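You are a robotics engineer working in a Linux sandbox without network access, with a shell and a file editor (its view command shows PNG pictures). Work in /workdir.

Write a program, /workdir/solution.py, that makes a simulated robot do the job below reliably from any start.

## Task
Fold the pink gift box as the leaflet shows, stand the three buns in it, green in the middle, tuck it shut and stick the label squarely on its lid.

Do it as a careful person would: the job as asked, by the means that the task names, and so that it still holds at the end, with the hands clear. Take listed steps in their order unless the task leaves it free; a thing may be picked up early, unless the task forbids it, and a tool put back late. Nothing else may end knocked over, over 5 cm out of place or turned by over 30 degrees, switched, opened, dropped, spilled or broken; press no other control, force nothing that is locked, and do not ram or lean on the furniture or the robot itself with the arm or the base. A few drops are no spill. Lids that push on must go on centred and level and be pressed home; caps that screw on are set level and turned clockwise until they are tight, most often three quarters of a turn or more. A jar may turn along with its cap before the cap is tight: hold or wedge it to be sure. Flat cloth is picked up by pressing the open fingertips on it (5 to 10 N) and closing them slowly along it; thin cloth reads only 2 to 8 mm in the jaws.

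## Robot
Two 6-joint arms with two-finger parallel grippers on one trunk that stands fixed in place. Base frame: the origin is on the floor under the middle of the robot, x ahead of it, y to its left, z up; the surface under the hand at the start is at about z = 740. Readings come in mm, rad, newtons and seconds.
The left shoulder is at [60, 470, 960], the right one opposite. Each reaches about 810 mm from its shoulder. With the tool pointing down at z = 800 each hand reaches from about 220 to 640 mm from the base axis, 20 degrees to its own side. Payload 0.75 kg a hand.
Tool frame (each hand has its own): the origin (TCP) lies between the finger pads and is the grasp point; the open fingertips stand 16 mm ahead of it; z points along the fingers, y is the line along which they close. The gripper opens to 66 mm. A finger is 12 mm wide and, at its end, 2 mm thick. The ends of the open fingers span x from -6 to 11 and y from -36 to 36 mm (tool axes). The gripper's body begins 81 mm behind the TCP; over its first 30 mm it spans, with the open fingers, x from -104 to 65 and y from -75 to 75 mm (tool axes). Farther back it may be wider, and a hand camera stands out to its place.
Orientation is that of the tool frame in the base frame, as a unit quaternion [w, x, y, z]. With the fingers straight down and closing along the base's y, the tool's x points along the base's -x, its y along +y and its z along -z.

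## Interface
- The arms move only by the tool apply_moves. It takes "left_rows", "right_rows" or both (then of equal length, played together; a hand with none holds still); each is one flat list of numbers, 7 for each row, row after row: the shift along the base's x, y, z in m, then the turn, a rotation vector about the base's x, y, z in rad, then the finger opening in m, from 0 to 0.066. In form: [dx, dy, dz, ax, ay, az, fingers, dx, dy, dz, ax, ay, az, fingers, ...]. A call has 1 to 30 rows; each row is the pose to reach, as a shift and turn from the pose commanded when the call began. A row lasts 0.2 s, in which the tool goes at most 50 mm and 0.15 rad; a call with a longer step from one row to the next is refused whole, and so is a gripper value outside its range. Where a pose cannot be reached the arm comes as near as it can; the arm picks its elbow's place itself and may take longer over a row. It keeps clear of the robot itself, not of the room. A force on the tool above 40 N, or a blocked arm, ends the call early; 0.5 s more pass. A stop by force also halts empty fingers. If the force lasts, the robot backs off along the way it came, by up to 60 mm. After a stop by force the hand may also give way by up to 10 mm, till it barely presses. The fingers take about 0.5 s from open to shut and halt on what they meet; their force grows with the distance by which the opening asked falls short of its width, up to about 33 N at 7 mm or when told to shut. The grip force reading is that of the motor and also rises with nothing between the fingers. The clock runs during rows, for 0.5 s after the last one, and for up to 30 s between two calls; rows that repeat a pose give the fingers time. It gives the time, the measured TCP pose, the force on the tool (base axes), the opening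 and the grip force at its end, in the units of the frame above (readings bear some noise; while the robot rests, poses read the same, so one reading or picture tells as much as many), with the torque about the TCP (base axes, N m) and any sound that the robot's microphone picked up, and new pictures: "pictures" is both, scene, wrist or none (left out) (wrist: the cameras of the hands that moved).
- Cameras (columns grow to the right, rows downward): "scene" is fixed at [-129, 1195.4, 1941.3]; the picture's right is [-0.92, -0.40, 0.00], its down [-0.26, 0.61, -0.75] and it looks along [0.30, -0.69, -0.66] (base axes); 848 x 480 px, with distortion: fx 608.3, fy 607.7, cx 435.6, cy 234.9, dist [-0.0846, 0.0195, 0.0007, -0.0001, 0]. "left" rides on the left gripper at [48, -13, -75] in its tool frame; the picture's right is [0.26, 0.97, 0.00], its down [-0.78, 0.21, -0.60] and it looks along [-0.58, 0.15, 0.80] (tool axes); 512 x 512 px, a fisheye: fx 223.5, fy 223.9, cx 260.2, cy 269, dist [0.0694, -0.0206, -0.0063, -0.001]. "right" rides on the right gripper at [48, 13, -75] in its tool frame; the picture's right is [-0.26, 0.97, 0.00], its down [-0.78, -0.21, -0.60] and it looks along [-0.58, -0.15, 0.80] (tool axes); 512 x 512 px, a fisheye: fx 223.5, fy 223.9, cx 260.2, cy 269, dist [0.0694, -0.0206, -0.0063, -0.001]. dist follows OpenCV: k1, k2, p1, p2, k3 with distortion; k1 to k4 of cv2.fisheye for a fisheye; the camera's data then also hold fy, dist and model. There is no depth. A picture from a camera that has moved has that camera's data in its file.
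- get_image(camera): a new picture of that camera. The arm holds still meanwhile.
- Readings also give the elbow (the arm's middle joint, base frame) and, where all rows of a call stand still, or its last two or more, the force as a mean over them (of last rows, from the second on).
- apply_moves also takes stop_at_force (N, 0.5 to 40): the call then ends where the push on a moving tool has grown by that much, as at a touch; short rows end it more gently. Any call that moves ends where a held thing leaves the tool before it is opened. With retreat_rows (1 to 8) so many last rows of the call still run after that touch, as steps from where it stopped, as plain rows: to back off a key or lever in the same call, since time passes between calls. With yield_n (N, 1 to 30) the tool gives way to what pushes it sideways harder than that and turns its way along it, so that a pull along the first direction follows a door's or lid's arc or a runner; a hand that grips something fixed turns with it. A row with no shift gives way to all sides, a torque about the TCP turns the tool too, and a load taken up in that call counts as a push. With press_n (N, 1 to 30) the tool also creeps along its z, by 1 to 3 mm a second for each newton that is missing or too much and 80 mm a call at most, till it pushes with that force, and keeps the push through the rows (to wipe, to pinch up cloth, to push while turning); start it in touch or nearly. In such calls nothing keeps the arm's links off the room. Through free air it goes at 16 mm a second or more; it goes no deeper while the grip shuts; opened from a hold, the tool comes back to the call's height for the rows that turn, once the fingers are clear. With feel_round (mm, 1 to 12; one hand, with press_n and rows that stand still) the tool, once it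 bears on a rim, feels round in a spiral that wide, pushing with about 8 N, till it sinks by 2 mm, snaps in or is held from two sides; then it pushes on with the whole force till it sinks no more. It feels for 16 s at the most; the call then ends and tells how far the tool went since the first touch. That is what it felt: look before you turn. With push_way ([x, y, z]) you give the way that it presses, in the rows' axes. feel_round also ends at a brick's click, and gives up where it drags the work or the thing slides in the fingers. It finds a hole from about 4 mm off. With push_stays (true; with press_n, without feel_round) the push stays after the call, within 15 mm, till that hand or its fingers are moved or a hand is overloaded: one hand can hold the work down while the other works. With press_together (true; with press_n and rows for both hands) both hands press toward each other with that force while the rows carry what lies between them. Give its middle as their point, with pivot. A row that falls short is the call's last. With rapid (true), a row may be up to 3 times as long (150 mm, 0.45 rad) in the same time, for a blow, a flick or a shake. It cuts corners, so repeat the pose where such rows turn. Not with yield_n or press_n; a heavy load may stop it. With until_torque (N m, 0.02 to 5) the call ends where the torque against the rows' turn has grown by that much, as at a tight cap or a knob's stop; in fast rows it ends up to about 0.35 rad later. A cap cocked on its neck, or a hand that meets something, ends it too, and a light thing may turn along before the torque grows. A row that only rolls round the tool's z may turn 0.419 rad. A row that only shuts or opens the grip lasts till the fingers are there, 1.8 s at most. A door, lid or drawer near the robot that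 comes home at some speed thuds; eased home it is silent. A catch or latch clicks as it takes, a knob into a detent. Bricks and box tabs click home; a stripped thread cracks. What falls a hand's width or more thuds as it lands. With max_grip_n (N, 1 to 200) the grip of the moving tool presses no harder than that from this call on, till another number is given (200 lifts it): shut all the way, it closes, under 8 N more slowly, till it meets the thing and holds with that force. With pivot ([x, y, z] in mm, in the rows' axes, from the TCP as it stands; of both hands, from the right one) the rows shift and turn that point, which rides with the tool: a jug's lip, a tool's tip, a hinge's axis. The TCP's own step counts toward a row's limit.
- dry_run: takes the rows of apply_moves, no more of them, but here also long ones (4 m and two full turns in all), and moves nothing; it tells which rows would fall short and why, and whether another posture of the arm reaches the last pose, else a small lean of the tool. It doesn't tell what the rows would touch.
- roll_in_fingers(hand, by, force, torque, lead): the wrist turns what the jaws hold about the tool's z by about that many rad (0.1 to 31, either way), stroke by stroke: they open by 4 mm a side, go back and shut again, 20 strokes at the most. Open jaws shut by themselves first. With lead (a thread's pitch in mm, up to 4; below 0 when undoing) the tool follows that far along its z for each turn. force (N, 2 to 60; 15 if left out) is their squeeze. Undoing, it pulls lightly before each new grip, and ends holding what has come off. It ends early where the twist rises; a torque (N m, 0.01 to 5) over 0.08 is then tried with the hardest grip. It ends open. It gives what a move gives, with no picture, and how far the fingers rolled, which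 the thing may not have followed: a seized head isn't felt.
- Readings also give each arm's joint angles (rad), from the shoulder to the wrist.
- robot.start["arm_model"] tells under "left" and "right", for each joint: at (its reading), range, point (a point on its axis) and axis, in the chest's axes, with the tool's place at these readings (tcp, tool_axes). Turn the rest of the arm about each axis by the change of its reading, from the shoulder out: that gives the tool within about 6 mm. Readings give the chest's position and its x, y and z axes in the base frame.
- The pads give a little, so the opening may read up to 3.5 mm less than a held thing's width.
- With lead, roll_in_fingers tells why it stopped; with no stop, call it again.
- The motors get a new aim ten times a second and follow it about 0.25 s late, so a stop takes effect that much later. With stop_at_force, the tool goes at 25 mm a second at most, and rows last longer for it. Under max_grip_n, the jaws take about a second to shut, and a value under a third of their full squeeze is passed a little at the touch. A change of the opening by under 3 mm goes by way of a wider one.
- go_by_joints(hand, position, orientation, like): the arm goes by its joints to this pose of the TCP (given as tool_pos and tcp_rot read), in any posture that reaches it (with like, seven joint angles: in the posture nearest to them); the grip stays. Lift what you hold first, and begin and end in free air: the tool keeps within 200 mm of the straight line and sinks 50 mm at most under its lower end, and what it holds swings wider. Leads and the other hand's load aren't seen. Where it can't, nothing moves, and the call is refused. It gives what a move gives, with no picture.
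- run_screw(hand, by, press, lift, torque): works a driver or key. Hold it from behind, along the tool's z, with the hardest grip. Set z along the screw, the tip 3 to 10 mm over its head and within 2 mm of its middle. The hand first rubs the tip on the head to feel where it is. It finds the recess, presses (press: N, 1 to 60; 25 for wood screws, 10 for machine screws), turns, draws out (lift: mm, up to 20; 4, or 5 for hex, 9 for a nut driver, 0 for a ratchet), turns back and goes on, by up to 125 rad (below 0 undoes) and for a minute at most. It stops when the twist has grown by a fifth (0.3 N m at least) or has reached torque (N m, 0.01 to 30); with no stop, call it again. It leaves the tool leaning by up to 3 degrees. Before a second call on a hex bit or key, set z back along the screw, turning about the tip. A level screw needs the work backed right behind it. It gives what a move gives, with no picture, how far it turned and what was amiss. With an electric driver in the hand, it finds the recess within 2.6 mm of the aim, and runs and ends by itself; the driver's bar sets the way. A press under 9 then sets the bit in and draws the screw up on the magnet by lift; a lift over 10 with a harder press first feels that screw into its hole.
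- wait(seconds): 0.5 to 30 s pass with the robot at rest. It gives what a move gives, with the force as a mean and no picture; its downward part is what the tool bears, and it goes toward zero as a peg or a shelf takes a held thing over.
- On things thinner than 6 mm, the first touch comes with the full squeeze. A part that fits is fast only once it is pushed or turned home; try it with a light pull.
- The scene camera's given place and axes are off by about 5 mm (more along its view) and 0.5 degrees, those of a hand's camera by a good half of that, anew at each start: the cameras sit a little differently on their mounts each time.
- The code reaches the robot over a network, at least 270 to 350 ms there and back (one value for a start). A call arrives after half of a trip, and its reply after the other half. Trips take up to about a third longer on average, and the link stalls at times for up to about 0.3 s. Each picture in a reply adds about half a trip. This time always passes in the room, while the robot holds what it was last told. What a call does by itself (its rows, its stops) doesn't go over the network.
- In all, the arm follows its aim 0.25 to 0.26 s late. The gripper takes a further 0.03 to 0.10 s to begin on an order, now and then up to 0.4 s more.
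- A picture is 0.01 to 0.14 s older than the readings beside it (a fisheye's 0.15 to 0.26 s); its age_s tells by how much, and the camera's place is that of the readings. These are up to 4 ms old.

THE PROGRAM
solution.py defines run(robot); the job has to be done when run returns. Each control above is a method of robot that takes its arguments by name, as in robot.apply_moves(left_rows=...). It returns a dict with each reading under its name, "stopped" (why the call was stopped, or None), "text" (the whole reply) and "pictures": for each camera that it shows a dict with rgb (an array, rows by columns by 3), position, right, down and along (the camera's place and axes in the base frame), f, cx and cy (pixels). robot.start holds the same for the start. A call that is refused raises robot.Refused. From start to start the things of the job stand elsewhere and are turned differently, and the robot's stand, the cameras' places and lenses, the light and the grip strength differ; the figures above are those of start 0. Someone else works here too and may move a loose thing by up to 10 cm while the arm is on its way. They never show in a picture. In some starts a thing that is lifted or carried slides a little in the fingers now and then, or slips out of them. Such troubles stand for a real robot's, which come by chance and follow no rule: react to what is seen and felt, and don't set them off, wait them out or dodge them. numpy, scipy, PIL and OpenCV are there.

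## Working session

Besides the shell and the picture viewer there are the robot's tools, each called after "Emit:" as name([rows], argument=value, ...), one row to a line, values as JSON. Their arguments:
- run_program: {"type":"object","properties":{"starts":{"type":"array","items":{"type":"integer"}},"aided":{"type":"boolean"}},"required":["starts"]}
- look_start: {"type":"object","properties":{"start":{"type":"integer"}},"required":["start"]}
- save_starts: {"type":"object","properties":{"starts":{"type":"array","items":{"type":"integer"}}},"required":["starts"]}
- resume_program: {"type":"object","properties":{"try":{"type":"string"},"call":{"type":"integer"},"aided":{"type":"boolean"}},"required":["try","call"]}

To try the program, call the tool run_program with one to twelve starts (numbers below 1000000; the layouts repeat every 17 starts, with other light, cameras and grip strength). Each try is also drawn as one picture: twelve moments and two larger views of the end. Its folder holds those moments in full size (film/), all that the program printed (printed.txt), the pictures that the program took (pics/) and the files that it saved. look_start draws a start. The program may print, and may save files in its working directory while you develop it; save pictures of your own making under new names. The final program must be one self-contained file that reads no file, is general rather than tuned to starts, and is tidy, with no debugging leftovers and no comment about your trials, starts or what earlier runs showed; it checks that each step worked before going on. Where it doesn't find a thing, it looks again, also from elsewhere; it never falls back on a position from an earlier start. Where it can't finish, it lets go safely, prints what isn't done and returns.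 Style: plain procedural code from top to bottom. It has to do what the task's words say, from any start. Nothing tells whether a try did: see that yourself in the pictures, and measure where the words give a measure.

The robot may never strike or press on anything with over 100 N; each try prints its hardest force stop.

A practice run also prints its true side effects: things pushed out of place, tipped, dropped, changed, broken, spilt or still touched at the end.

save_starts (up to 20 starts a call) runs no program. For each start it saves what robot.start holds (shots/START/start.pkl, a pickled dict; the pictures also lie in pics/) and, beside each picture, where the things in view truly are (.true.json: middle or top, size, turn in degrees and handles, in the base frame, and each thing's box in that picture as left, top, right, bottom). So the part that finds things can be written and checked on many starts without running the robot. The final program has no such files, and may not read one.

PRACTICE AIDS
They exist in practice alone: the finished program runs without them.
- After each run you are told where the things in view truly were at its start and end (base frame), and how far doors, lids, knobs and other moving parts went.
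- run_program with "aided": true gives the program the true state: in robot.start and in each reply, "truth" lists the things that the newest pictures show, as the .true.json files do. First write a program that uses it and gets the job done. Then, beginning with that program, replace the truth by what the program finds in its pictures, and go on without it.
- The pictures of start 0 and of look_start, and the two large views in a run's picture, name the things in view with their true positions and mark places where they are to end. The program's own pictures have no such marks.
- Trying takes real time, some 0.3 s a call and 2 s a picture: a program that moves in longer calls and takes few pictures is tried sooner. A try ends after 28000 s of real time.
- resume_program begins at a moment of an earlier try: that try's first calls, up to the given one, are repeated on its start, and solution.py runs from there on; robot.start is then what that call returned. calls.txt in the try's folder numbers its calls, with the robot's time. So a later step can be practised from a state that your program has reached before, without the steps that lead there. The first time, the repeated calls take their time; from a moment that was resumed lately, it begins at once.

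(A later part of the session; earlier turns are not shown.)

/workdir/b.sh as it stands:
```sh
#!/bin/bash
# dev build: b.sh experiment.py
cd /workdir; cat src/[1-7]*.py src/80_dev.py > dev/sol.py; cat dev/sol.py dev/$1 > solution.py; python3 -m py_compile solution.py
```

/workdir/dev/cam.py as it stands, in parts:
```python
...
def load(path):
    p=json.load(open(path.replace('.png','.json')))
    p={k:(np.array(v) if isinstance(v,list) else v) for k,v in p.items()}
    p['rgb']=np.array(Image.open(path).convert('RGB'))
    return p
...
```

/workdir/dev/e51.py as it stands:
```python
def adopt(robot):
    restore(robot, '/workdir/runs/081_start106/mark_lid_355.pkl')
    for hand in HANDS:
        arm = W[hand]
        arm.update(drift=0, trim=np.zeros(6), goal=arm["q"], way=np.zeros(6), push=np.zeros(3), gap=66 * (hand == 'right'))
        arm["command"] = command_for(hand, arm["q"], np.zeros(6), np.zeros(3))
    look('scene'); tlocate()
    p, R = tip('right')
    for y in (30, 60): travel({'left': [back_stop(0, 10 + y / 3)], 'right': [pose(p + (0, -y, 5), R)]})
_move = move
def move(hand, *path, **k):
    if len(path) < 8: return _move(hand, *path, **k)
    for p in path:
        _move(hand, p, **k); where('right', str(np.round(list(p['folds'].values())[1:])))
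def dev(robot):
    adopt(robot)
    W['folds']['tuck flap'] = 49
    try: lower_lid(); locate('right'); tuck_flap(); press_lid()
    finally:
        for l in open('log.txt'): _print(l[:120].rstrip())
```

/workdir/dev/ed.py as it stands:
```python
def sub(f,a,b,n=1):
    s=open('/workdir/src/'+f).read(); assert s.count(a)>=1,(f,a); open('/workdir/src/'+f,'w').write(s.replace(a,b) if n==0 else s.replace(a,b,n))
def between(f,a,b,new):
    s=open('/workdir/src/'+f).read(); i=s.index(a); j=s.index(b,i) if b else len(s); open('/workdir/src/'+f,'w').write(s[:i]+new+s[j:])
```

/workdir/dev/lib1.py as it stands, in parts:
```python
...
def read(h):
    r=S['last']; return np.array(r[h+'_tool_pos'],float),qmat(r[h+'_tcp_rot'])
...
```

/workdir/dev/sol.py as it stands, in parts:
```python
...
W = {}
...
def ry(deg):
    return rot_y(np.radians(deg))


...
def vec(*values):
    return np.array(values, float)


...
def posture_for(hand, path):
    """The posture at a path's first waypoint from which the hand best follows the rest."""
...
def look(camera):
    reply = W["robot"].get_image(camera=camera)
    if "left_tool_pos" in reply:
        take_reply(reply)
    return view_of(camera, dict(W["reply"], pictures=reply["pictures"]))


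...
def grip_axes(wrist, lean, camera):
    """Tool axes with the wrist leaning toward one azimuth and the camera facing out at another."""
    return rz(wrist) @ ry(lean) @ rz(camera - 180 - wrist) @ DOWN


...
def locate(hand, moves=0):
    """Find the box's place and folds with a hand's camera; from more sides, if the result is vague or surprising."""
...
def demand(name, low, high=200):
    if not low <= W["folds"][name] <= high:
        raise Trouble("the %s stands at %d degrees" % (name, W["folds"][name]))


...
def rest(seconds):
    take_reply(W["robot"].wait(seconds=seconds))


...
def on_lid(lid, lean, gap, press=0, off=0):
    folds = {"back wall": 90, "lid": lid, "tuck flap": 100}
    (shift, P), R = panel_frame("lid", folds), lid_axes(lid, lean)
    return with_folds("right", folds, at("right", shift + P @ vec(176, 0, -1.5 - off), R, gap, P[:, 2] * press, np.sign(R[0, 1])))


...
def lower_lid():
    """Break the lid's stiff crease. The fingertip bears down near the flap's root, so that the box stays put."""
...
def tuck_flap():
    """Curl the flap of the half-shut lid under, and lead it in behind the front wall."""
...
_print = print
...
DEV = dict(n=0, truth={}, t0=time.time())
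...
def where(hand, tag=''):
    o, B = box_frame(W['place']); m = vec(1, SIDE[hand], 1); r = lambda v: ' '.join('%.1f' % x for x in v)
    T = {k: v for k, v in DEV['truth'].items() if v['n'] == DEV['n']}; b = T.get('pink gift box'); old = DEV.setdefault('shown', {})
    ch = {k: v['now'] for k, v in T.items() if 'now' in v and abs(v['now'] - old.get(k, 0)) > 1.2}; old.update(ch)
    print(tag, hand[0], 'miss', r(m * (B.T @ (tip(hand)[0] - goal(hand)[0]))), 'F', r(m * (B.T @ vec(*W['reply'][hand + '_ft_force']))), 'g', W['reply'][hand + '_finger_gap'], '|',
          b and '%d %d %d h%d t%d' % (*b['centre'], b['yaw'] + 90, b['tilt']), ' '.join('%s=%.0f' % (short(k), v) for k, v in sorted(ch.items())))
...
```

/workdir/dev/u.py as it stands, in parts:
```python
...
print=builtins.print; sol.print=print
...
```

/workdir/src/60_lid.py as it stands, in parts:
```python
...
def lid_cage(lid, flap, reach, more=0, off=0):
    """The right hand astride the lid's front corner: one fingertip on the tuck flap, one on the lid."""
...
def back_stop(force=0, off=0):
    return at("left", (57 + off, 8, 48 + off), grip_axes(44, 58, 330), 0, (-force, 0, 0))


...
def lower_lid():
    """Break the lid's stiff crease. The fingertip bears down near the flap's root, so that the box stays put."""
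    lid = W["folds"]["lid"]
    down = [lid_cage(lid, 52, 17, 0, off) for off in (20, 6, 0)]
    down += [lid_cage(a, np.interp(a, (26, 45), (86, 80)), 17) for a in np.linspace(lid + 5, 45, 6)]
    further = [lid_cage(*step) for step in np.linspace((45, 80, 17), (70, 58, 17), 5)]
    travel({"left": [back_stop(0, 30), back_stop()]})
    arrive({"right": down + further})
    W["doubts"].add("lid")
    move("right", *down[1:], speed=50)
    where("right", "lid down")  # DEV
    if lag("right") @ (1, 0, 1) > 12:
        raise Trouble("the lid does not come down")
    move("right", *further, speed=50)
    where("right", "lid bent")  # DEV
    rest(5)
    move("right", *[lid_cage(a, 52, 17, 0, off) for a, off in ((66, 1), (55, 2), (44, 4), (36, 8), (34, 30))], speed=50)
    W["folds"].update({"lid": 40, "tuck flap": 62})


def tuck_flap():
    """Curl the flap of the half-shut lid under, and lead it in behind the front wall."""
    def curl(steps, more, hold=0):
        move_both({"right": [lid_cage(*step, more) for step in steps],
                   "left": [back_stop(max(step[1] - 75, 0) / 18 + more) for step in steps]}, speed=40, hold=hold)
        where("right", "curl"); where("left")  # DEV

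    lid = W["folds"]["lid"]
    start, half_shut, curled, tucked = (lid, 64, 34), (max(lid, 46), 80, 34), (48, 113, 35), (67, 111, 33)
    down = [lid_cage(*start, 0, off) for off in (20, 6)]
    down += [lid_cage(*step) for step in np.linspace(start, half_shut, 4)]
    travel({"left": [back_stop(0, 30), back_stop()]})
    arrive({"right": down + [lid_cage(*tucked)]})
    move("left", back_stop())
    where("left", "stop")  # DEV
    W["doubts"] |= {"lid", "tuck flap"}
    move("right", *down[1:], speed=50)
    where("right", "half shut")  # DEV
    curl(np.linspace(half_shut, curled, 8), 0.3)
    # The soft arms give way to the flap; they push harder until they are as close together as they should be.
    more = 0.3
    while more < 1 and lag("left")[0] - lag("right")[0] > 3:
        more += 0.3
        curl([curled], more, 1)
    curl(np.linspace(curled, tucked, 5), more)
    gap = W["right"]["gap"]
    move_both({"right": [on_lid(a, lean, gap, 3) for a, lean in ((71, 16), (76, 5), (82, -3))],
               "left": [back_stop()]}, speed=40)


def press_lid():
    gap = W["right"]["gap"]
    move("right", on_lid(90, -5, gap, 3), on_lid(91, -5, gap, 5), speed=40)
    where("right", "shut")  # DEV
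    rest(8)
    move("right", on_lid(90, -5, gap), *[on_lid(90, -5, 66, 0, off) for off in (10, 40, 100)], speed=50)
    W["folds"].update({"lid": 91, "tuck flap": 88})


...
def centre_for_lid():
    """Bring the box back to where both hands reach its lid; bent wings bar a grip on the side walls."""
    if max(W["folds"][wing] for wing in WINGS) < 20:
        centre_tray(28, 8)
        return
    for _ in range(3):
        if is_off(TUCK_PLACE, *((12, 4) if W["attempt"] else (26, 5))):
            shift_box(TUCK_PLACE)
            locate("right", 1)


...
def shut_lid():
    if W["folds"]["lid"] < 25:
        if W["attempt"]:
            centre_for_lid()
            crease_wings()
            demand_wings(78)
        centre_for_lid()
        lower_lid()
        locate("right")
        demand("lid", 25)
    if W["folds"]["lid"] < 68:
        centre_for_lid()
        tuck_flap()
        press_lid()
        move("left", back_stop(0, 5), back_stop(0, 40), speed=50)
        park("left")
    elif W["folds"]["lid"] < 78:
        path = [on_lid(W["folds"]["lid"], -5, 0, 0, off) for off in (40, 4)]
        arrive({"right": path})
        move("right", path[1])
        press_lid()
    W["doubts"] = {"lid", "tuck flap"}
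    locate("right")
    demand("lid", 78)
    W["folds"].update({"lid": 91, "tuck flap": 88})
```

```bash
cd /workdir; cat > dev/x.py <<'E'
from ed import *
sub('60_lid.py',"(lid, 64, 34), (max(lid, 46), 80, 34), (48, 113, 35)","(lid, 52, 36), (max(lid, 44), 68, 36), (47, 113, 35)")
sub('60_lid.py','{"lid": 40, "tuck flap": 62}','{"lid": 32, "tuck flap": 54}')
sub('60_lid.py','np.linspace((45, 80, 17), (70, 58, 17), 5)','np.linspace((45, 76, 17), (56, 66, 17), 3)')
sub('60_lid.py','(26, 45), (86, 80)','(22, 45), (84, 76)')
sub('60_lid.py','((66, 1), (55, 2), (44, 4), (36, 8), (34, 30))','((54, 1), (45, 2), (36, 4), (29, 8), (27, 30))')
sub('60_lid.py','if W["folds"]["lid"] < 25:','if W["folds"]["lid"] < 22:')
sub('60_lid.py','demand("lid", 25)','demand("lid", 22)')
E
python3 dev/x.py; ./b.sh e51.py; cat > dev/t2.py <<'E'
from u import *
import glob
for s in (68,63):
  W.update(pickle.load(open(glob.glob('/workdir/runs/091_start%d/mark_lid*'%s)[0],'rb'))[0]); print(W['place'])
  for h in (10,15,20):
    rows=[]
    for x in (316,329,342,355,368):
        r=''
        for y in range(-34,40,10):
            W['place']=vec(x,y,h)
            down = [lid_cage(0, 52, 17, 0, off) for off in (20, 6, 0)]+[lid_cage(a, np.interp(a, (22, 45), (84, 76)), 17) for a in np.linspace(5, 56, 6)]
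            try: posture_for('right',down); r+='.'
            except Trouble: r+='X'
        rows.append(r)
    print(h,rows)
E
python3 dev/t2.py; . dev/L.sh; L 091 68 0 999 120 | grep -B6 -A3 Trouble;  L 091 64 0 999 120 | grep -B4 -A8 Trouble
```

```text
[345.3  21.6  17.2]
10 ['........', '........', '........', '.......X', '......XX']
15 ['........', '........', '.......X', '.....XXX', '....XXXX']
20 ['.......X', '......XX', '.....XXX', '....XXXX', '..XXXXXX']
[359.7  -6.7  16.5]
10 ['........', '........', '........', '.......X', '......XX']
15 ['........', '........', '......XX', '.....XXX', '....XXXX']
20 ['.......X', '......XX', '.....XXX', '...XXXXX', '..XXXXXX']
[352] see r 1 q0.88 [344 5 16] err [0.1 1. 0.4] s0.6 RLW=48/48~1
[355] wings squeezed l miss -3.6 -3.5 2.2 F -1.1 3.0 1.5 g 25.6 | 338 12 741 h15 t0 LLW=152 RLW=150 TF=46
[355] r miss -5.9 -8.6 0.8 F -4.2 2.9 2.5 g 25.6 | 338 12 741 h15 t0 
[359] see l 1 q0.86 [347 21 17] err [ 0.9 -0. 0. ] s0.6 LLW=90/90~1
[361] see r 1 q0.85 [345 22 17] err [-0.4 0.6 0.6] s0.6 RLW=91/89~1
[361] MARK lid call 361 t 929.6 real 854
[363] Trouble: the right hand cannot work at [425. 46. 924.]
[372] see l 1 q0.89 [346 21 17] err [ 0.1 -0.1 0.1] s0.6 
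[374] see l 2 q0.90 [346 21 17] err [0. 0. 0.1] s0.5 
[376] see a 1 q0.53 [346 22 17] err [0.5 1.5 0.8] s2.7 
[91] deep l miss -0.7 -1.5 -1.0 F 0.4 -0.0 2.3 g 2.2 | 357 49 741 h4 t0 BW=51 LBE=6
[96] over l miss 6.6 -0.7 4.7 F 3.8 -0.6 20.7 g 7.6 | 356 50 741 h3 t0 BW=143 LBE=-16 LFE=-17 LLW=-10 L=-4
[102] see l 1 q0.90 [374 46 0] err [ 0.2 -0.1 -0.2] s0.8 BW=81/82~1 LBE=3/1~5
[104] see l 2 q0.88 [374 46 1] err [-0. -0.3 -0.1] s0.5 BW=81/82~1 LBE=1/1~2
[104] Trouble: the back wall stands at 80 degrees
[112] see l 1 q0.90 [373 46 1] err [-0.8 0.3 -0.1] s0.7 
[114] see l 2 q0.87 [373 46 1] err [-0.7 0.1 -0.1] s0.5 
[120] deep l miss 0.4 -1.3 1.5 F -2.4 1.8 2.2 g 2.2 | 369 48 742 h1 t0 BW=81 LBE=1 LLW=-1 L=-0 RBE=-1
[125] over l miss 5.4 -2.4 6.8 F 2.1 0.5 25.3 g 7.6 | 370 47 741 h1 t0 BW=144 LBE=-17 LLW=-11 L=-4
[131] see l 1 q0.84 [373 44 0] err [ 0.2 0.1 -0. ] s0.7 BW=83/85~1 LBE=3/1~5
[133] see l 2 q0.86 [373 44 0] err [-0.1 0.3 0. ] s0.6 BW=84/85~1 LBE=2/1~2
[133] MARK back call 133 t 364.8 real 329
[138] see r 1 q0.89 [372 43 0] err [-0.2 -1.1 -0.1] s0.7 
```

```bash
cd /workdir; sed -n '/^def lid_axes/,/^def press_lid/p' src/60_lid.py; cat > dev/t2.py <<'E'
from u import *
import glob, sol
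W.update(pickle.load(open(glob.glob('/workdir/runs/091_start63/mark_lid*')[0],'rb'))[0])
for top,k in ((32,.5),(36,.58),(40,.66),(44,.74)):
  sol.lid_axes=lambda lid,lean: ry(-lean) @ grip_axes(90, max(top - lid*k, 4), 90)
  print(top)
  for h in (10,20):
    rows=[]
    for x in (316,329,342,355,368):
        r=''
        for y in range(-34,40,10):
            W['place']=vec(x,y,h)
            down = [lid_cage(0, 52, 17, 0, off) for off in (20, 6, 0)]+[lid_cage(a, np.interp(a, (22, 45), (84, 76)), 17) for a in np.linspace(5, 56, 6)]
            try: posture_for('right',down); r+='.'
            except Trouble: r+='X'
        rows.append(r)
    print(h,rows)
E
python3 dev/t2.py
```

```text
def lid_axes(lid, lean):
    return ry(-lean) @ grip_axes(90, max(32 - lid / 2, 4), 90)


def lid_cage(lid, flap, reach, more=0, off=0):
    """The right hand astride the lid's front corner: one fingertip on the tuck flap, one on the lid."""
    folds = {"back wall": 90, "lid": lid, "tuck flap": flap}
    R = lid_axes(lid, np.clip(lid + flap / 2 - 86, -6, 26))
    front = -np.sign(R[0, 1])
    (shift, P), L = panel_frame("tuck flap", folds), panel_frame("lid", folds)[1]
    point = shift + P @ vec(208.5 + reach, 0, -1.5)
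    gap = ((point - vec(51.5, 0, 60)) @ L[:, 2] + 3 - max(flap - 85, 0) / 10) / max(front * R[:, 1] @ L[:, 2], 0.1)
    push = P[:, 2] * (1.8 * max(flap - 52, 0) / reach + more) + L[:, 2] * lid / 35
    gap = np.clip(gap + np.interp(lid, (0, 8, 30), (14, 4, 0)) + 2 * off, 0, 66)
    return with_folds("right", folds, at("right", point - off * P[:, 2], R, gap, push * (off == 0), front))


def on_lid(lid, lean, gap, press=0, off=0):
    folds = {"back wall": 90, "lid": lid, "tuck flap": 100}
    (shift, P), R = panel_frame("lid", folds), lid_axes(lid, lean)
    return with_folds("right", folds, at("right", shift + P @ vec(176, 0, -1.5 - off), R, gap, P[:, 2] * press, np.sign(R[0, 1])))


def back_stop(force=0, off=0):
    return at("left", (57 + off, 8, 48 + off), grip_axes(44, 58, 330), 0, (-force, 0, 0))


def lag(hand):
    return in_box(hand, tip(hand)[0]) - in_box(hand, goal(hand)[0])


def lower_lid():
    """Break the lid's stiff crease. The fingertip bears down near the flap's root, so that the box stays put."""
    lid = W["folds"]["lid"]
    down = [lid_cage(lid, 52, 17, 0, off) for off in (20, 6, 0)]
    down += [lid_cage(a, np.interp(a, (22, 45), (84, 76)), 17) for a in np.linspace(lid + 5, 45, 6)]
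    further = [lid_cage(*step) for step in np.linspace((45, 76, 17), (56, 66, 17), 3)]
    travel({"left": [back_stop(0, 30), back_stop()]})
    arrive({"right": down + further})
    W["doubts"].add("lid")
    move("right", *down[1:], speed=50)
    where("right", "lid down")  # DEV
    if lag("right") @ (1, 0, 1) > 12:
        raise Trouble("the lid does not come down")
    move("right", *further, speed=50)
    where("right", "lid bent")  # DEV
    rest(5)
    move("right", *[lid_cage(a, 52, 17, 0, off) for a, off in ((54, 1), (45, 2), (36, 4), (29, 8), (27, 30))], speed=50)
    W["folds"].update({"lid": 32, "tuck flap": 54})


def tuck_flap():
    """Curl the flap of the half-shut lid under, and lead it in behind the front wall."""
    def curl(steps, more, hold=0):
        move_both({"right": [lid_cage(*step, more) for step in steps],
                   "left": [back_stop(max(step[1] - 75, 0) / 18 + more) for step in steps]}, speed=40, hold=hold)
        where("right", "curl"); where("left")  # DEV

    lid = W["folds"]["lid"]
    start, half_shut, curled, tucked = (lid, 52, 36), (max(lid, 44), 68, 36), (47, 113, 35), (67, 111, 33)
    down = [lid_cage(*start, 0, off) for off in (20, 6)]
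    down += [lid_cage(*step) for step in np.linspace(start, half_shut, 4)]
    travel({"left": [back_stop(0, 30), back_stop()]})
    arrive({"right": down + [lid_cage(*tucked)]})
    move("left", back_stop())
    where("left", "stop")  # DEV
    W["doubts"] |= {"lid", "tuck flap"}
    move("right", *down[1:], speed=50)
    where("right", "half shut")  # DEV
    curl(np.linspace(half_shut, curled, 8), 0.3)
    # The soft arms give way to the flap; they push harder until they are as close together as they should be.
    more = 0.3
    while more < 1 and lag("left")[0] - lag("right")[0] > 3:
        more += 0.3
        curl([curled], more, 1)
    curl(np.linspace(curled, tucked, 5), more)
    gap = W["right"]["gap"]
    move_both({"right": [on_lid(a, lean, gap, 3) for a, lean in ((71, 16), (76, 5), (82, -3))],
               "left": [back_stop()]}, speed=40)


def press_lid():
32
10 ['........', '........', '........', '.......X', '......XX']
20 ['.......X', '......XX', '.....XXX', '...XXXXX', '..XXXXXX']
36
10 ['........', '........', '........', '........', '.......X']
20 ['........', '.......X', '......XX', '....XXXX', '...XXXXX']
40
10 ['........', '........', '........', '........', '........']
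20 ['........', '........', '.......X', '.....XXX', '....XXXX']
44
10 ['........', '........', '........', '........', '........']
20 ['........', '........', '........', '.......X', '.....XXX']
```

```bash
cd /workdir; cat > dev/x.py <<'E'
from ed import *
sub('60_lid.py',"max(32 - lid / 2, 4)","max(40 - lid / 1.5, 4)")
sub('60_lid.py',"else (26, 5)","else (22, 5)")
E
python3 dev/x.py; python3 - <<'E'
s=open('/workdir/dev/e51.py').read()
s=s.replace("if len(path) < 8:","if len(path) < 80:")
open('/workdir/dev/e51.py','w').write(s)
E
./b.sh e51.py
```

```text
(no output)
```

Emit:
resume_program(try="080_start106", call=403, aided=true)

```text
start 106: the program ran to its end; ended at 1141 s after 24 calls; force stops 0; side effects: none; picture: runs/092_start106/film.png
truly, at the start (base frame, mm): pink gift box middle [341.0, 26.0, 741.0], turned -123.0 degrees; purple cased bun middle [258.0, 278.0, 759.0], turned -66.0 degrees; green cased bun middle [381.0, 345.0, 759.0], turned -43.0 degrees; purple cased bun middle [499.0, 321.0, 759.0], turned 49.0 degrees; order label middle [452.0, -350.0, 815.0], turned -93.0 degrees; pink gift box right back ear middle [339.0, -120.0, 741.0], turned to 0.0 degrees (shut 90.0, open 0.0); pink gift box right outer wall middle [268.0, -85.0, 741.0], turned to -0.0 degrees (shut 90.0, open 0.0); pink gift box back wall middle [408.0, -18.0, 741.0], turned to -0.0 degrees (shut 90.0, open 0.0); pink gift box right lid wing middle [412.0, -156.0, 741.0], turned to 0.0 degrees (shut 90.0, open 0.0); pink gift box right wall top middle [250.0, -112.0, 741.0], turned to -0.0 degrees (shut 90.0, open 0.0); pink gift box right inner wall middle [233.0, -138.0, 741.0], turned to 0.0 degrees (shut 90.0, open 0.0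); pink gift box lid middle [474.0, -62.0, 741.0], turned to -0.0 degrees (shut 90.0, open 0.0); pink gift box right front ear middle [207.0, -33.0, 741.0], turned to -0.0 degrees (shut 90.0, open 0.0); pink gift box front wall middle [274.0, 70.0, 741.0], turned to 0.0 degrees (shut 90.0, open 0.0); pink gift box tuck flap middle [537.0, -103.0, 741.0], turned to -0.0 degrees (shut 90.0, open 0.0); pink gift box left back ear middle [474.0, 85.0, 741.0], turned to 0.0 degrees (shut 90.0, open 0.0)
truly, at the end (base frame, mm): pink gift box middle [316.0, -9.0, 741.0], turned -78.0 degrees; green cased bun middle [319.0, -10.0, 762.0], turned -41.0 degrees; order label middle [452.0, -350.0, 815.0], turned -93.0 degrees; pink gift box back wall middle [366.0, 1.0, 771.0], turned to 91.3 degrees (shut 90.0, open 0.0); pink gift box tuck flap middle [276.0, -18.0, 860.0], turned to 73.5 degrees (shut 90.0, open 0.0); pink gift box lid middle [332.0, -6.0, 836.0], turned to 42.0 degrees (shut 90.0, open 0.0); pink gift box left inner wall middle [296.0, 85.0, 771.0], turned to 89.4 degrees (shut 90.0, open 0.0); pink gift box left outer wall middle [295.0, 92.0, 771.0], turned to 89.5 degrees (shut 90.0, open 0.0); pink gift box right lid wing middle [336.0, -100.0, 822.0], turned to 87.6 degrees (shut 90.0, open 0.0); pink gift box front wall middle [263.0, -21.0, 770.0], turned to 83.9 degrees (shut 90.0, open 0.0); pink gift box right wall top middle [337.0, -107.0, 799.0], turned to 91.6 degrees (shut 90.0, open 0.0); pink gift box right outer wall middle [338.0, -111.0, 771.0], turned to 89.5 degrees (shut 90.0, open 0.0); leaflet middle [749.0, 19.0, 873.0], turned -95.0 degrees; label feeder middle [500.0, -352.0, 777.0], turned -93.0 degrees
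truly, parts that move: pink gift box right back ear turns from 90 (shut) to 0 (open) degrees: 0 at the start, 0 to 0 on the way, 0 at the end; pink gift box right outer wall turns from 90 (shut) to 0 (open) degrees: -0 at the start, -0 to 89.5 on the way, 89.5 at the end; pink gift box back wall turns from 90 (shut) to 0 (open) degrees: -0 at the start, -0 to 91.3 on the way, 91.3 at the end; pink gift box right lid wing turns from 90 (shut) to 0 (open) degrees: 0 at the start, 0 to 88.4 on the way, 87.6 at the end; pink gift box right wall top turns from 90 (shut) to 0 (open) degrees: -0 at the start, -0 to 91.8 on the way, 91.6 at the end; pink gift box right inner wall turns from 90 (shut) to 0 (open) degrees: 0 at the start, 0 to 87.6 on the way, 87.6 at the end; pink gift box lid turns from 90 (shut) to 0 (open) degrees: -0 at the start, -0.3 to 70.2 on the way, 42 at the end; pink gift box right front ear turns from 90 (shut) to 0 (open) degrees: -0 at the start, -0 to -0 on the way, -0 at the end
[356] tight travel left (np.float64(2.6552785825511815), (0, 0, 0)) 1.9527705505343071 19.463826331980336
[361] see a 1 q0.66 [344 -14  15] err [  3.4 -10.5   0.9] s6.4 TF=50/60~2
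[362] lid down r miss 0.1 0.7 -1.3 F -0.7 0.0 4.8 g 28.1 | 348 -5 741 h14 t0 BW=91 FW=86 LIW=89 LLW=88 LOW=90 LWT=90 L=4
[363] lid bent r miss -0.6 0.2 -0.6 F 1.6 -2.0 0.5 g 28.8 | 347 -5 741 h14 t0 L=53 TF=81
[366] see r 1 q0.70 [335  -4  14] err [-1.2 -1.   0.4] s2.1 L=31/30~3 TF=54/72~3
[368] see r 2 q0.81 [335  -3  14] err [-0.5 -0.   0.8] s1.1 L=28/30~2 TF=54/72~3
[371] see a 1 q0.57 [336  -4  14] err [-0.2 -0.7  0.5] s2.8 TF=54/72~2
[372] stop l miss 0.4 2.5 -2.8 F 2.1 -1.9 0.6 g 0.0 | 344 -5 741 h13 t0 L=30 RIW=88 TF=72
[373] half shut r miss -0.9 -1.7 0.5 F -3.4 4.2 0.8 g 55.4 | 344 -5 741 h13 t0 L=42
[374] curl r miss 3.5 2.5 -0.7 F -0.2 -3.1 0.8 g 36.5 | 341 -7 741 h14 t0 L=44 TF=126
[374]  l miss -4.0 0.4 -0.5 F 3.9 -2.3 -1.7 g 0.0 | 341 -7 741 h14 t0
[375] curl r miss 6.8 3.3 2.3 F -1.9 -0.9 7.8 g 41.6 | 339 -8 741 h15 t0 L=59 TF=131
[375]  l miss -6.7 -0.7 -0.6 F 2.8 -0.2 -1.2 g 0.0 | 339 -8 741 h15 t0
[377] shut r miss 10.7 -2.5 18.9 F -1.6 4.1 20.7 g 47.9 | 328 -4 747 h14 t7 L=70 TF=122
```

```bash
cd /workdir; ls runs/092_start106/film; cat > dev/e53.py <<'E'
E
python3 - <<'E'
s=open('/workdir/dev/e51.py').read()
s=s[:s.index('_move = move')]+'''_mb = move_both
def move_both(paths, **k):
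    if len(paths['right']) != 3: return _mb(paths, **k)
    for p in paths['right']:
        _mb(dict(paths, right=[p]), **k); where('right', str(p['folds']['lid'])); where('left'); look('right')
def dev(robot):
    adopt(robot)
    try:
        lower_lid(); locate('right'); tuck_flap(); gap = W["right"]["gap"]
        move("right", on_lid(90, -5, gap, 3), speed=40); where('right'); look('right'); look('left')
    finally:
        for l in list(open('log.txt'))[-12:]: _print(l[:120].rstrip())
'''
open('/workdir/dev/e53.py','w').write(s)
E
./b.sh e53.py
```

```text
00_1080s.png
01_1080s.png
02_1082s.png
03_1082s.png
04_1082s.png
05_1082s.png
06_1141s.png
07_1141s.png
08_1141s.png
09_1141s.png
10_1141s.png
11_1141s.png
```

Emit:
resume_program(try="080_start106", call=403, aided=true)

```text
start 106: the program ran to its end; ended at 1135 s after 30 calls; force stops 0; side effects: gift box lid is still touched; gift box flap is still touched; picture: runs/093_start106/film.png
truly, at the start (base frame, mm): pink gift box middle [341.0, 26.0, 741.0], turned -123.0 degrees; purple cased bun middle [258.0, 278.0, 759.0], turned -66.0 degrees; green cased bun middle [381.0, 345.0, 759.0], turned -43.0 degrees; purple cased bun middle [499.0, 321.0, 759.0], turned 49.0 degrees; order label middle [452.0, -350.0, 815.0], turned -93.0 degrees; pink gift box right back ear middle [339.0, -120.0, 741.0], turned to 0.0 degrees (shut 90.0, open 0.0); pink gift box right outer wall middle [268.0, -85.0, 741.0], turned to -0.0 degrees (shut 90.0, open 0.0); pink gift box back wall middle [408.0, -18.0, 741.0], turned to -0.0 degrees (shut 90.0, open 0.0); pink gift box right lid wing middle [412.0, -156.0, 741.0], turned to 0.0 degrees (shut 90.0, open 0.0); pink gift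 box right wall top middle [250.0, -112.0, 741.0], turned to -0.0 degrees (shut 90.0, open 0.0); pink gift box right inner wall middle [233.0, -138.0, 741.0], turned to 0.0 degrees (shut 90.0, open 0.0); pink gift box lid middle [474.0, -62.0, 741.0], turned to -0.0 degrees (shut 90.0, open 0.0); pink gift box right front ear middle [207.0, -33.0, 741.0], turned to -0.0 degrees (shut 90.0, open 0.0); pink gift box front wall middle [274.0, 70.0, 741.0], turned to 0.0 degrees (shut 90.0, open 0.0); pink gift box tuck flap middle [537.0, -103.0, 741.0], turned to -0.0 degrees (shut 90.0, open 0.0); pink gift box left back ear middle [474.0, 85.0, 741.0], turned to 0.0 degrees (shut 90.0, open 0.0)
truly, at the end (base frame, mm): pink gift box middle [326.0, -6.0, 749.0], turned -77.0 degrees; order label middle [452.0, -350.0, 815.0], turned -93.0 degrees; pink gift box lid middle [338.0, -3.0, 817.0], turned to 75.8 degrees (shut 90.0, open 0.0); pink gift box tuck flap middle [293.0, -13.0, 810.0], turned to 111.3 degrees (shut 90.0, open 0.0); pink gift box back wall middle [380.0, 7.0, 770.0], turned to 91.3 degrees (shut 90.0, open 0.0); pink gift box front wall middle [279.0, -17.0, 785.0], turned to 85.5 degrees (shut 90.0, open 0.0); pink gift box left back ear middle [335.0, 99.0, 772.0], turned to 89.4 degrees (shut 90.0, open 0.0); pink gift box right lid wing middle [351.0, -95.0, 798.0], turned to 88.6 degrees (shut 90.0, open 0.0); pink gift box left wall top middle [312.0, 94.0, 806.0], turned to 89.9 degrees (shut 90.0, open 0.0); pink gift box right wall top middle [357.0, -101.0, 806.0], turned to 91.6 degrees (shut 90.0, open 0.0); pink gift box left inner wall middle [309.0, 89.0, 778.0], turned to 89.4 degrees (shut 90.0, open 0.0); pink gift box right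 inner wall middle [352.0, -99.0, 778.0], turned to 87.6 degrees (shut 90.0, open 0.0); pink gift box left front ear middle [278.0, 86.0, 783.0], turned to 89.4 degrees (shut 90.0, open 0.0); pink gift box right front ear middle [323.0, -109.0, 783.0], turned to 89.4 degrees (shut 90.0, open 0.0); pink gift box left outer wall middle [307.0, 96.0, 778.0], turned to 89.5 degrees (shut 90.0, open 0.0); pink gift box right outer wall middle [354.0, -105.0, 778.0], turned to 89.5 degrees (shut 90.0, open 0.0)
truly, parts that move: pink gift box right back ear turns from 90 (shut) to 0 (open) degrees: 0 at the start, 0 to 0 on the way, 0 at the end; pink gift box right outer wall turns from 90 (shut) to 0 (open) degrees: -0 at the start, -0 to 89.5 on the way, 89.5 at the end; pink gift box back wall turns from 90 (shut) to 0 (open) degrees: -0 at the start, -0 to 91.3 on the way, 91.3 at the end; pink gift box right lid wing turns from 90 (shut) to 0 (open) degrees: 0 at the start, 0 to 88.6 on the way, 88.6 at the end; pink gift box right wall top turns from 90 (shut) to 0 (open) degrees: -0 at the start, -0 to 91.8 on the way, 91.6 at the end; pink gift box right inner wall turns from 90 (shut) to 0 (open) degrees: 0 at the start, 0 to 87.6 on the way, 87.6 at the end; pink gift box lid turns from 90 (shut) to 0 (open) degrees: -0 at the start, -0.3 to 75.8 on the way, 75.8 at the end; pink gift box right front ear turns from 90 (shut) to 0 (open) degrees: -0 at the start, -0 to 89.4 on the way, 89.4 at the end
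[374] curl r miss 2.1 1.8 -2.0 F 0.7 -3.2 0.7 g 38.8 | 342 -7 741 h14 t0 L=46 TF=121
[374]  l miss -2.0 0.4 -0.2 F 3.9 -0.8 -0.4 g 0.0 | 342 -7 741 h14 t0
[375] curl r miss 7.8 3.3 2.6 F -1.0 -1.6 6.0 g 42.0 | 340 -8 741 h14 t0 L=60 TF=128
[375]  l miss -3.7 0.1 0.1 F 3.4 -0.8 -0.5 g 0.0 | 340 -8 741 h14 t0
[376] 71 r miss 0.5 -0.4 0.3 F -2.9 4.2 3.9 g 46.6 | 328 -7 741 h13 t0 L=61 TF=120
[376]  l miss -4.1 -0.5 -0.2 F 1.2 -1.8 -1.0 g 0.0 | 328 -7 741 h13 t0
[378] apply_moves {'stopped': 'stopped in row 2 (right hand): the held thing left the tool; the commanded pose is now th
[379] 76 r miss 0.9 -2.1 4.1 F -1.4 0.9 5.6 g 44.0 | 326 -6 741 h13 t0 TF=123
[379]  l miss -3.7 -0.1 -0.3 F -3.2 3.4 1.0 g 0.0 | 326 -6 741 h13 t0
[381] 82 r miss 0.5 -2.3 10.5 F -5.1 5.4 15.4 g 46.1 | 326 -6 742 h13 t0 L=63 TF=120
[381]  l miss -3.4 -0.2 -0.2 F -2.2 2.6 -0.2 g 0.0 | 326 -6 742 h13 t0
[383]  r miss 8.2 -2.4 16.2 F -4.1 5.3 19.4 g 48.0 | 326 -6 749 h13 t8 L=75 TF=113
```

```bash
cd /workdir; python3 - <<'E'
import glob
from PIL import Image
fs=sorted(glob.glob('/workdir/runs/093_start106/pics/*.png'))[-5:]
S=Image.new('RGB',(1536,1024))
for k,f in enumerate(fs): S.paste(Image.open(f),(512*(k%3),512*(k//3)))
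S.save('/workdir/pics/a.png')
E
```

```text
(no output)
```

View /workdir/pics/a.png

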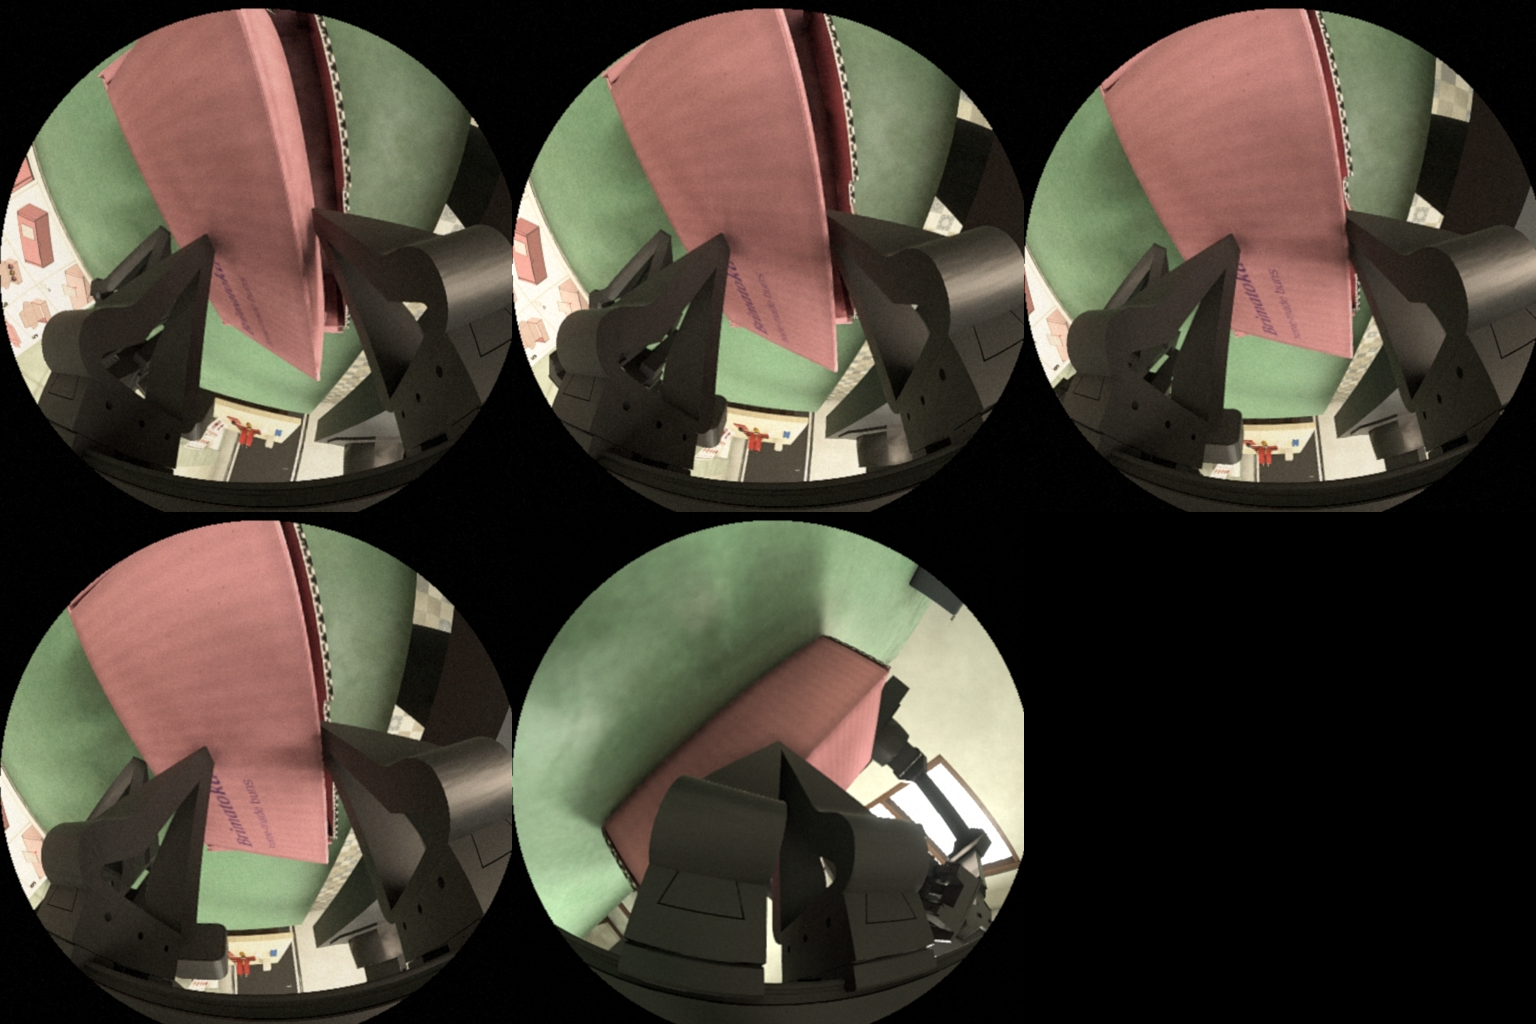

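```bash
cd /workdir; cat > dev/x.py <<'E'
from ed import *
sub('60_lid.py',"P @ vec(176, 0, -1.5 - off)","P @ vec(166, 0, -1.5 - off)")
between('60_lid.py','''    gap = W["right"]["gap"]
    move_both({"right": [on_lid(a''','''    W["folds"].update({"lid": 91''','''    gap = W["right"]["gap"]
    steps = ((72, 20, gap), (77, 10, gap + 4), (83, 0, gap + 13))
    move_both({"right": [on_lid(*step, 3.5) for step in steps], "left": [back_stop()]}, speed=40)


def press_lid():
    move("right", on_lid(90, -5, 66, 3.5), on_lid(91, -5, 66, 6), speed=40)
    where("right", "shut")  # DEV
    rest(8)
    move("right", *[on_lid(90, -5, 66, 0, off) for off in (0, 10, 40, 100)], speed=50)
''')
sub('60_lid.py','on_lid(W["folds"]["lid"], -5, 0, 0, off)','on_lid(W["folds"]["lid"], -5, 66, 0, off)')
E
python3 dev/x.py; ./b.sh e53.py
```

```text
(no output)
```

Emit:
resume_program(try="080_start106", call=403, aided=true)

```text
start 106: the program ran to its end; ended at 1133 s after 29 calls; force stops 0; side effects: gift box lid is still touched; picture: runs/094_start106/film.png
truly, at the start (base frame, mm): pink gift box middle [341.0, 26.0, 741.0], turned -123.0 degrees; purple cased bun middle [258.0, 278.0, 759.0], turned -66.0 degrees; green cased bun middle [381.0, 345.0, 759.0], turned -43.0 degrees; purple cased bun middle [499.0, 321.0, 759.0], turned 49.0 degrees; order label middle [452.0, -350.0, 815.0], turned -93.0 degrees; pink gift box right back ear middle [339.0, -120.0, 741.0], turned to 0.0 degrees (shut 90.0, open 0.0); pink gift box right outer wall middle [268.0, -85.0, 741.0], turned to -0.0 degrees (shut 90.0, open 0.0); pink gift box back wall middle [408.0, -18.0, 741.0], turned to -0.0 degrees (shut 90.0, open 0.0); pink gift box right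 lid wing middle [412.0, -156.0, 741.0], turned to 0.0 degrees (shut 90.0, open 0.0); pink gift box right wall top middle [250.0, -112.0, 741.0], turned to -0.0 degrees (shut 90.0, open 0.0); pink gift box right inner wall middle [233.0, -138.0, 741.0], turned to 0.0 degrees (shut 90.0, open 0.0); pink gift box lid middle [474.0, -62.0, 741.0], turned to -0.0 degrees (shut 90.0, open 0.0); pink gift box right front ear middle [207.0, -33.0, 741.0], turned to -0.0 degrees (shut 90.0, open 0.0); pink gift box front wall middle [274.0, 70.0, 741.0], turned to 0.0 degrees (shut 90.0, open 0.0); pink gift box tuck flap middle [537.0, -103.0, 741.0], turned to -0.0 degrees (shut 90.0, open 0.0); pink gift box left back ear middle [474.0, 85.0, 741.0], turned to 0.0 degrees (shut 90.0, open 0.0)
truly, at the end (base frame, mm): pink gift box middle [339.0, -5.0, 741.0], turned -76.0 degrees; order label middle [452.0, -350.0, 815.0], turned -93.0 degrees; pink gift box lid middle [339.0, -5.0, 800.0], turned to 87.5 degrees (shut 90.0, open 0.0); pink gift box back wall middle [389.0, 7.0, 771.0], turned to 91.3 degrees (shut 90.0, open 0.0); pink gift box tuck flap middle [291.0, -16.0, 776.0], turned to 91.4 degrees (shut 90.0, open 0.0); pink gift box front wall middle [287.0, -17.0, 770.0], turned to 85.1 degrees (shut 90.0, open 0.0); pink gift box left back ear middle [343.0, 99.0, 769.0], turned to 89.5 degrees (shut 90.0, open 0.0); pink gift box right lid wing middle [361.0, -95.0, 779.0], turned to 88.8 degrees (shut 90.0, open 0.0); pink gift box left wall top middle [316.0, 93.0, 800.0], turned to 89.8 degrees (shut 90.0, open 0.0); pink gift box right wall top middle [363.0, -102.0, 799.0], turned to 91.6 degrees (shut 90.0, open 0.0); pink gift box left inner wall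 middle [317.0, 89.0, 771.0], turned to 89.5 degrees (shut 90.0, open 0.0); pink gift box right inner wall middle [362.0, -98.0, 771.0], turned to 87.6 degrees (shut 90.0, open 0.0); pink gift box left outer wall middle [315.0, 96.0, 771.0], turned to 89.5 degrees (shut 90.0, open 0.0); pink gift box right outer wall middle [364.0, -105.0, 771.0], turned to 89.5 degrees (shut 90.0, open 0.0); leaflet middle [749.0, 19.0, 873.0], turned -95.0 degrees; label feeder middle [500.0, -352.0, 777.0], turned -93.0 degrees
truly, parts that move: pink gift box right back ear turns from 90 (shut) to 0 (open) degrees: 0 at the start, 0 to 0 on the way, 0 at the end; pink gift box right outer wall turns from 90 (shut) to 0 (open) degrees: -0 at the start, -0 to 89.5 on the way, 89.5 at the end; pink gift box back wall turns from 90 (shut) to 0 (open) degrees: -0 at the start, -0 to 91.3 on the way, 91.3 at the end; pink gift box right lid wing turns from 90 (shut) to 0 (open) degrees: 0 at the start, 0 to 88.8 on the way, 88.8 at the end; pink gift box right wall top turns from 90 (shut) to 0 (open) degrees: -0 at the start, -0 to 91.8 on the way, 91.6 at the end; pink gift box right inner wall turns from 90 (shut) to 0 (open) degrees: 0 at the start, 0 to 87.6 on the way, 87.6 at the end; pink gift box lid turns from 90 (shut) to 0 (open) degrees: -0 at the start, -0.3 to 87.5 on the way, 87.5 at the end; pink gift box right front ear turns from 90 (shut) to 0 (open) degrees: -0 at the start, -0 to -0 on the way, -0 at the end
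[373] half shut r miss -1.9 -1.5 0.5 F -2.4 4.5 2.3 g 54.6 | 344 -6 741 h13 t0 L=43
[374] curl r miss 2.9 1.7 -1.6 F 1.3 -4.9 1.1 g 39.1 | 342 -7 741 h14 t0 L=45 TF=122
[374]  l miss -2.3 0.6 0.1 F 1.7 2.2 -0.4 g 0.0 | 342 -7 741 h14 t0
[375] curl r miss 6.3 2.7 2.1 F -2.0 -0.2 5.5 g 42.6 | 340 -8 741 h14 t0 L=60 TF=126
[375]  l miss -4.1 0.0 0.8 F 2.5 0.3 -1.1 g 0.0 | 340 -8 741 h14 t0
[376] 72 r miss 0.9 1.9 0.5 F -1.8 5.2 5.0 g 41.6 | 339 -7 741 h14 t0 L=67
[376]  l miss -2.8 -1.0 -0.4 F 2.9 -3.7 -1.8 g 0.0 | 339 -7 741 h14 t0
[378] 77 r miss 0.6 -0.2 1.3 F -1.6 3.3 6.1 g 46.9 | 338 -5 741 h13 t0 L=71 TF=115
[378]  l miss -2.8 -0.7 -0.4 F 1.9 -2.4 -1.2 g 0.0 | 338 -5 741 h13 t0
[380] 83 r miss 2.0 -0.7 -0.5 F -0.8 2.1 4.3 g 56.4 | 339 -5 741 h14 t0 LFE=89 L=80 TF=96
[380]  l miss -2.5 -0.5 -0.3 F 2.0 -3.3 -2.2 g 0.0 | 339 -5 741 h14 t0
[382]  r miss 2.2 -0.5 0.8 F -3.0 2.6 3.7 g 56.1 | 339 -5 741 h14 t0 L=87 TF=92
```

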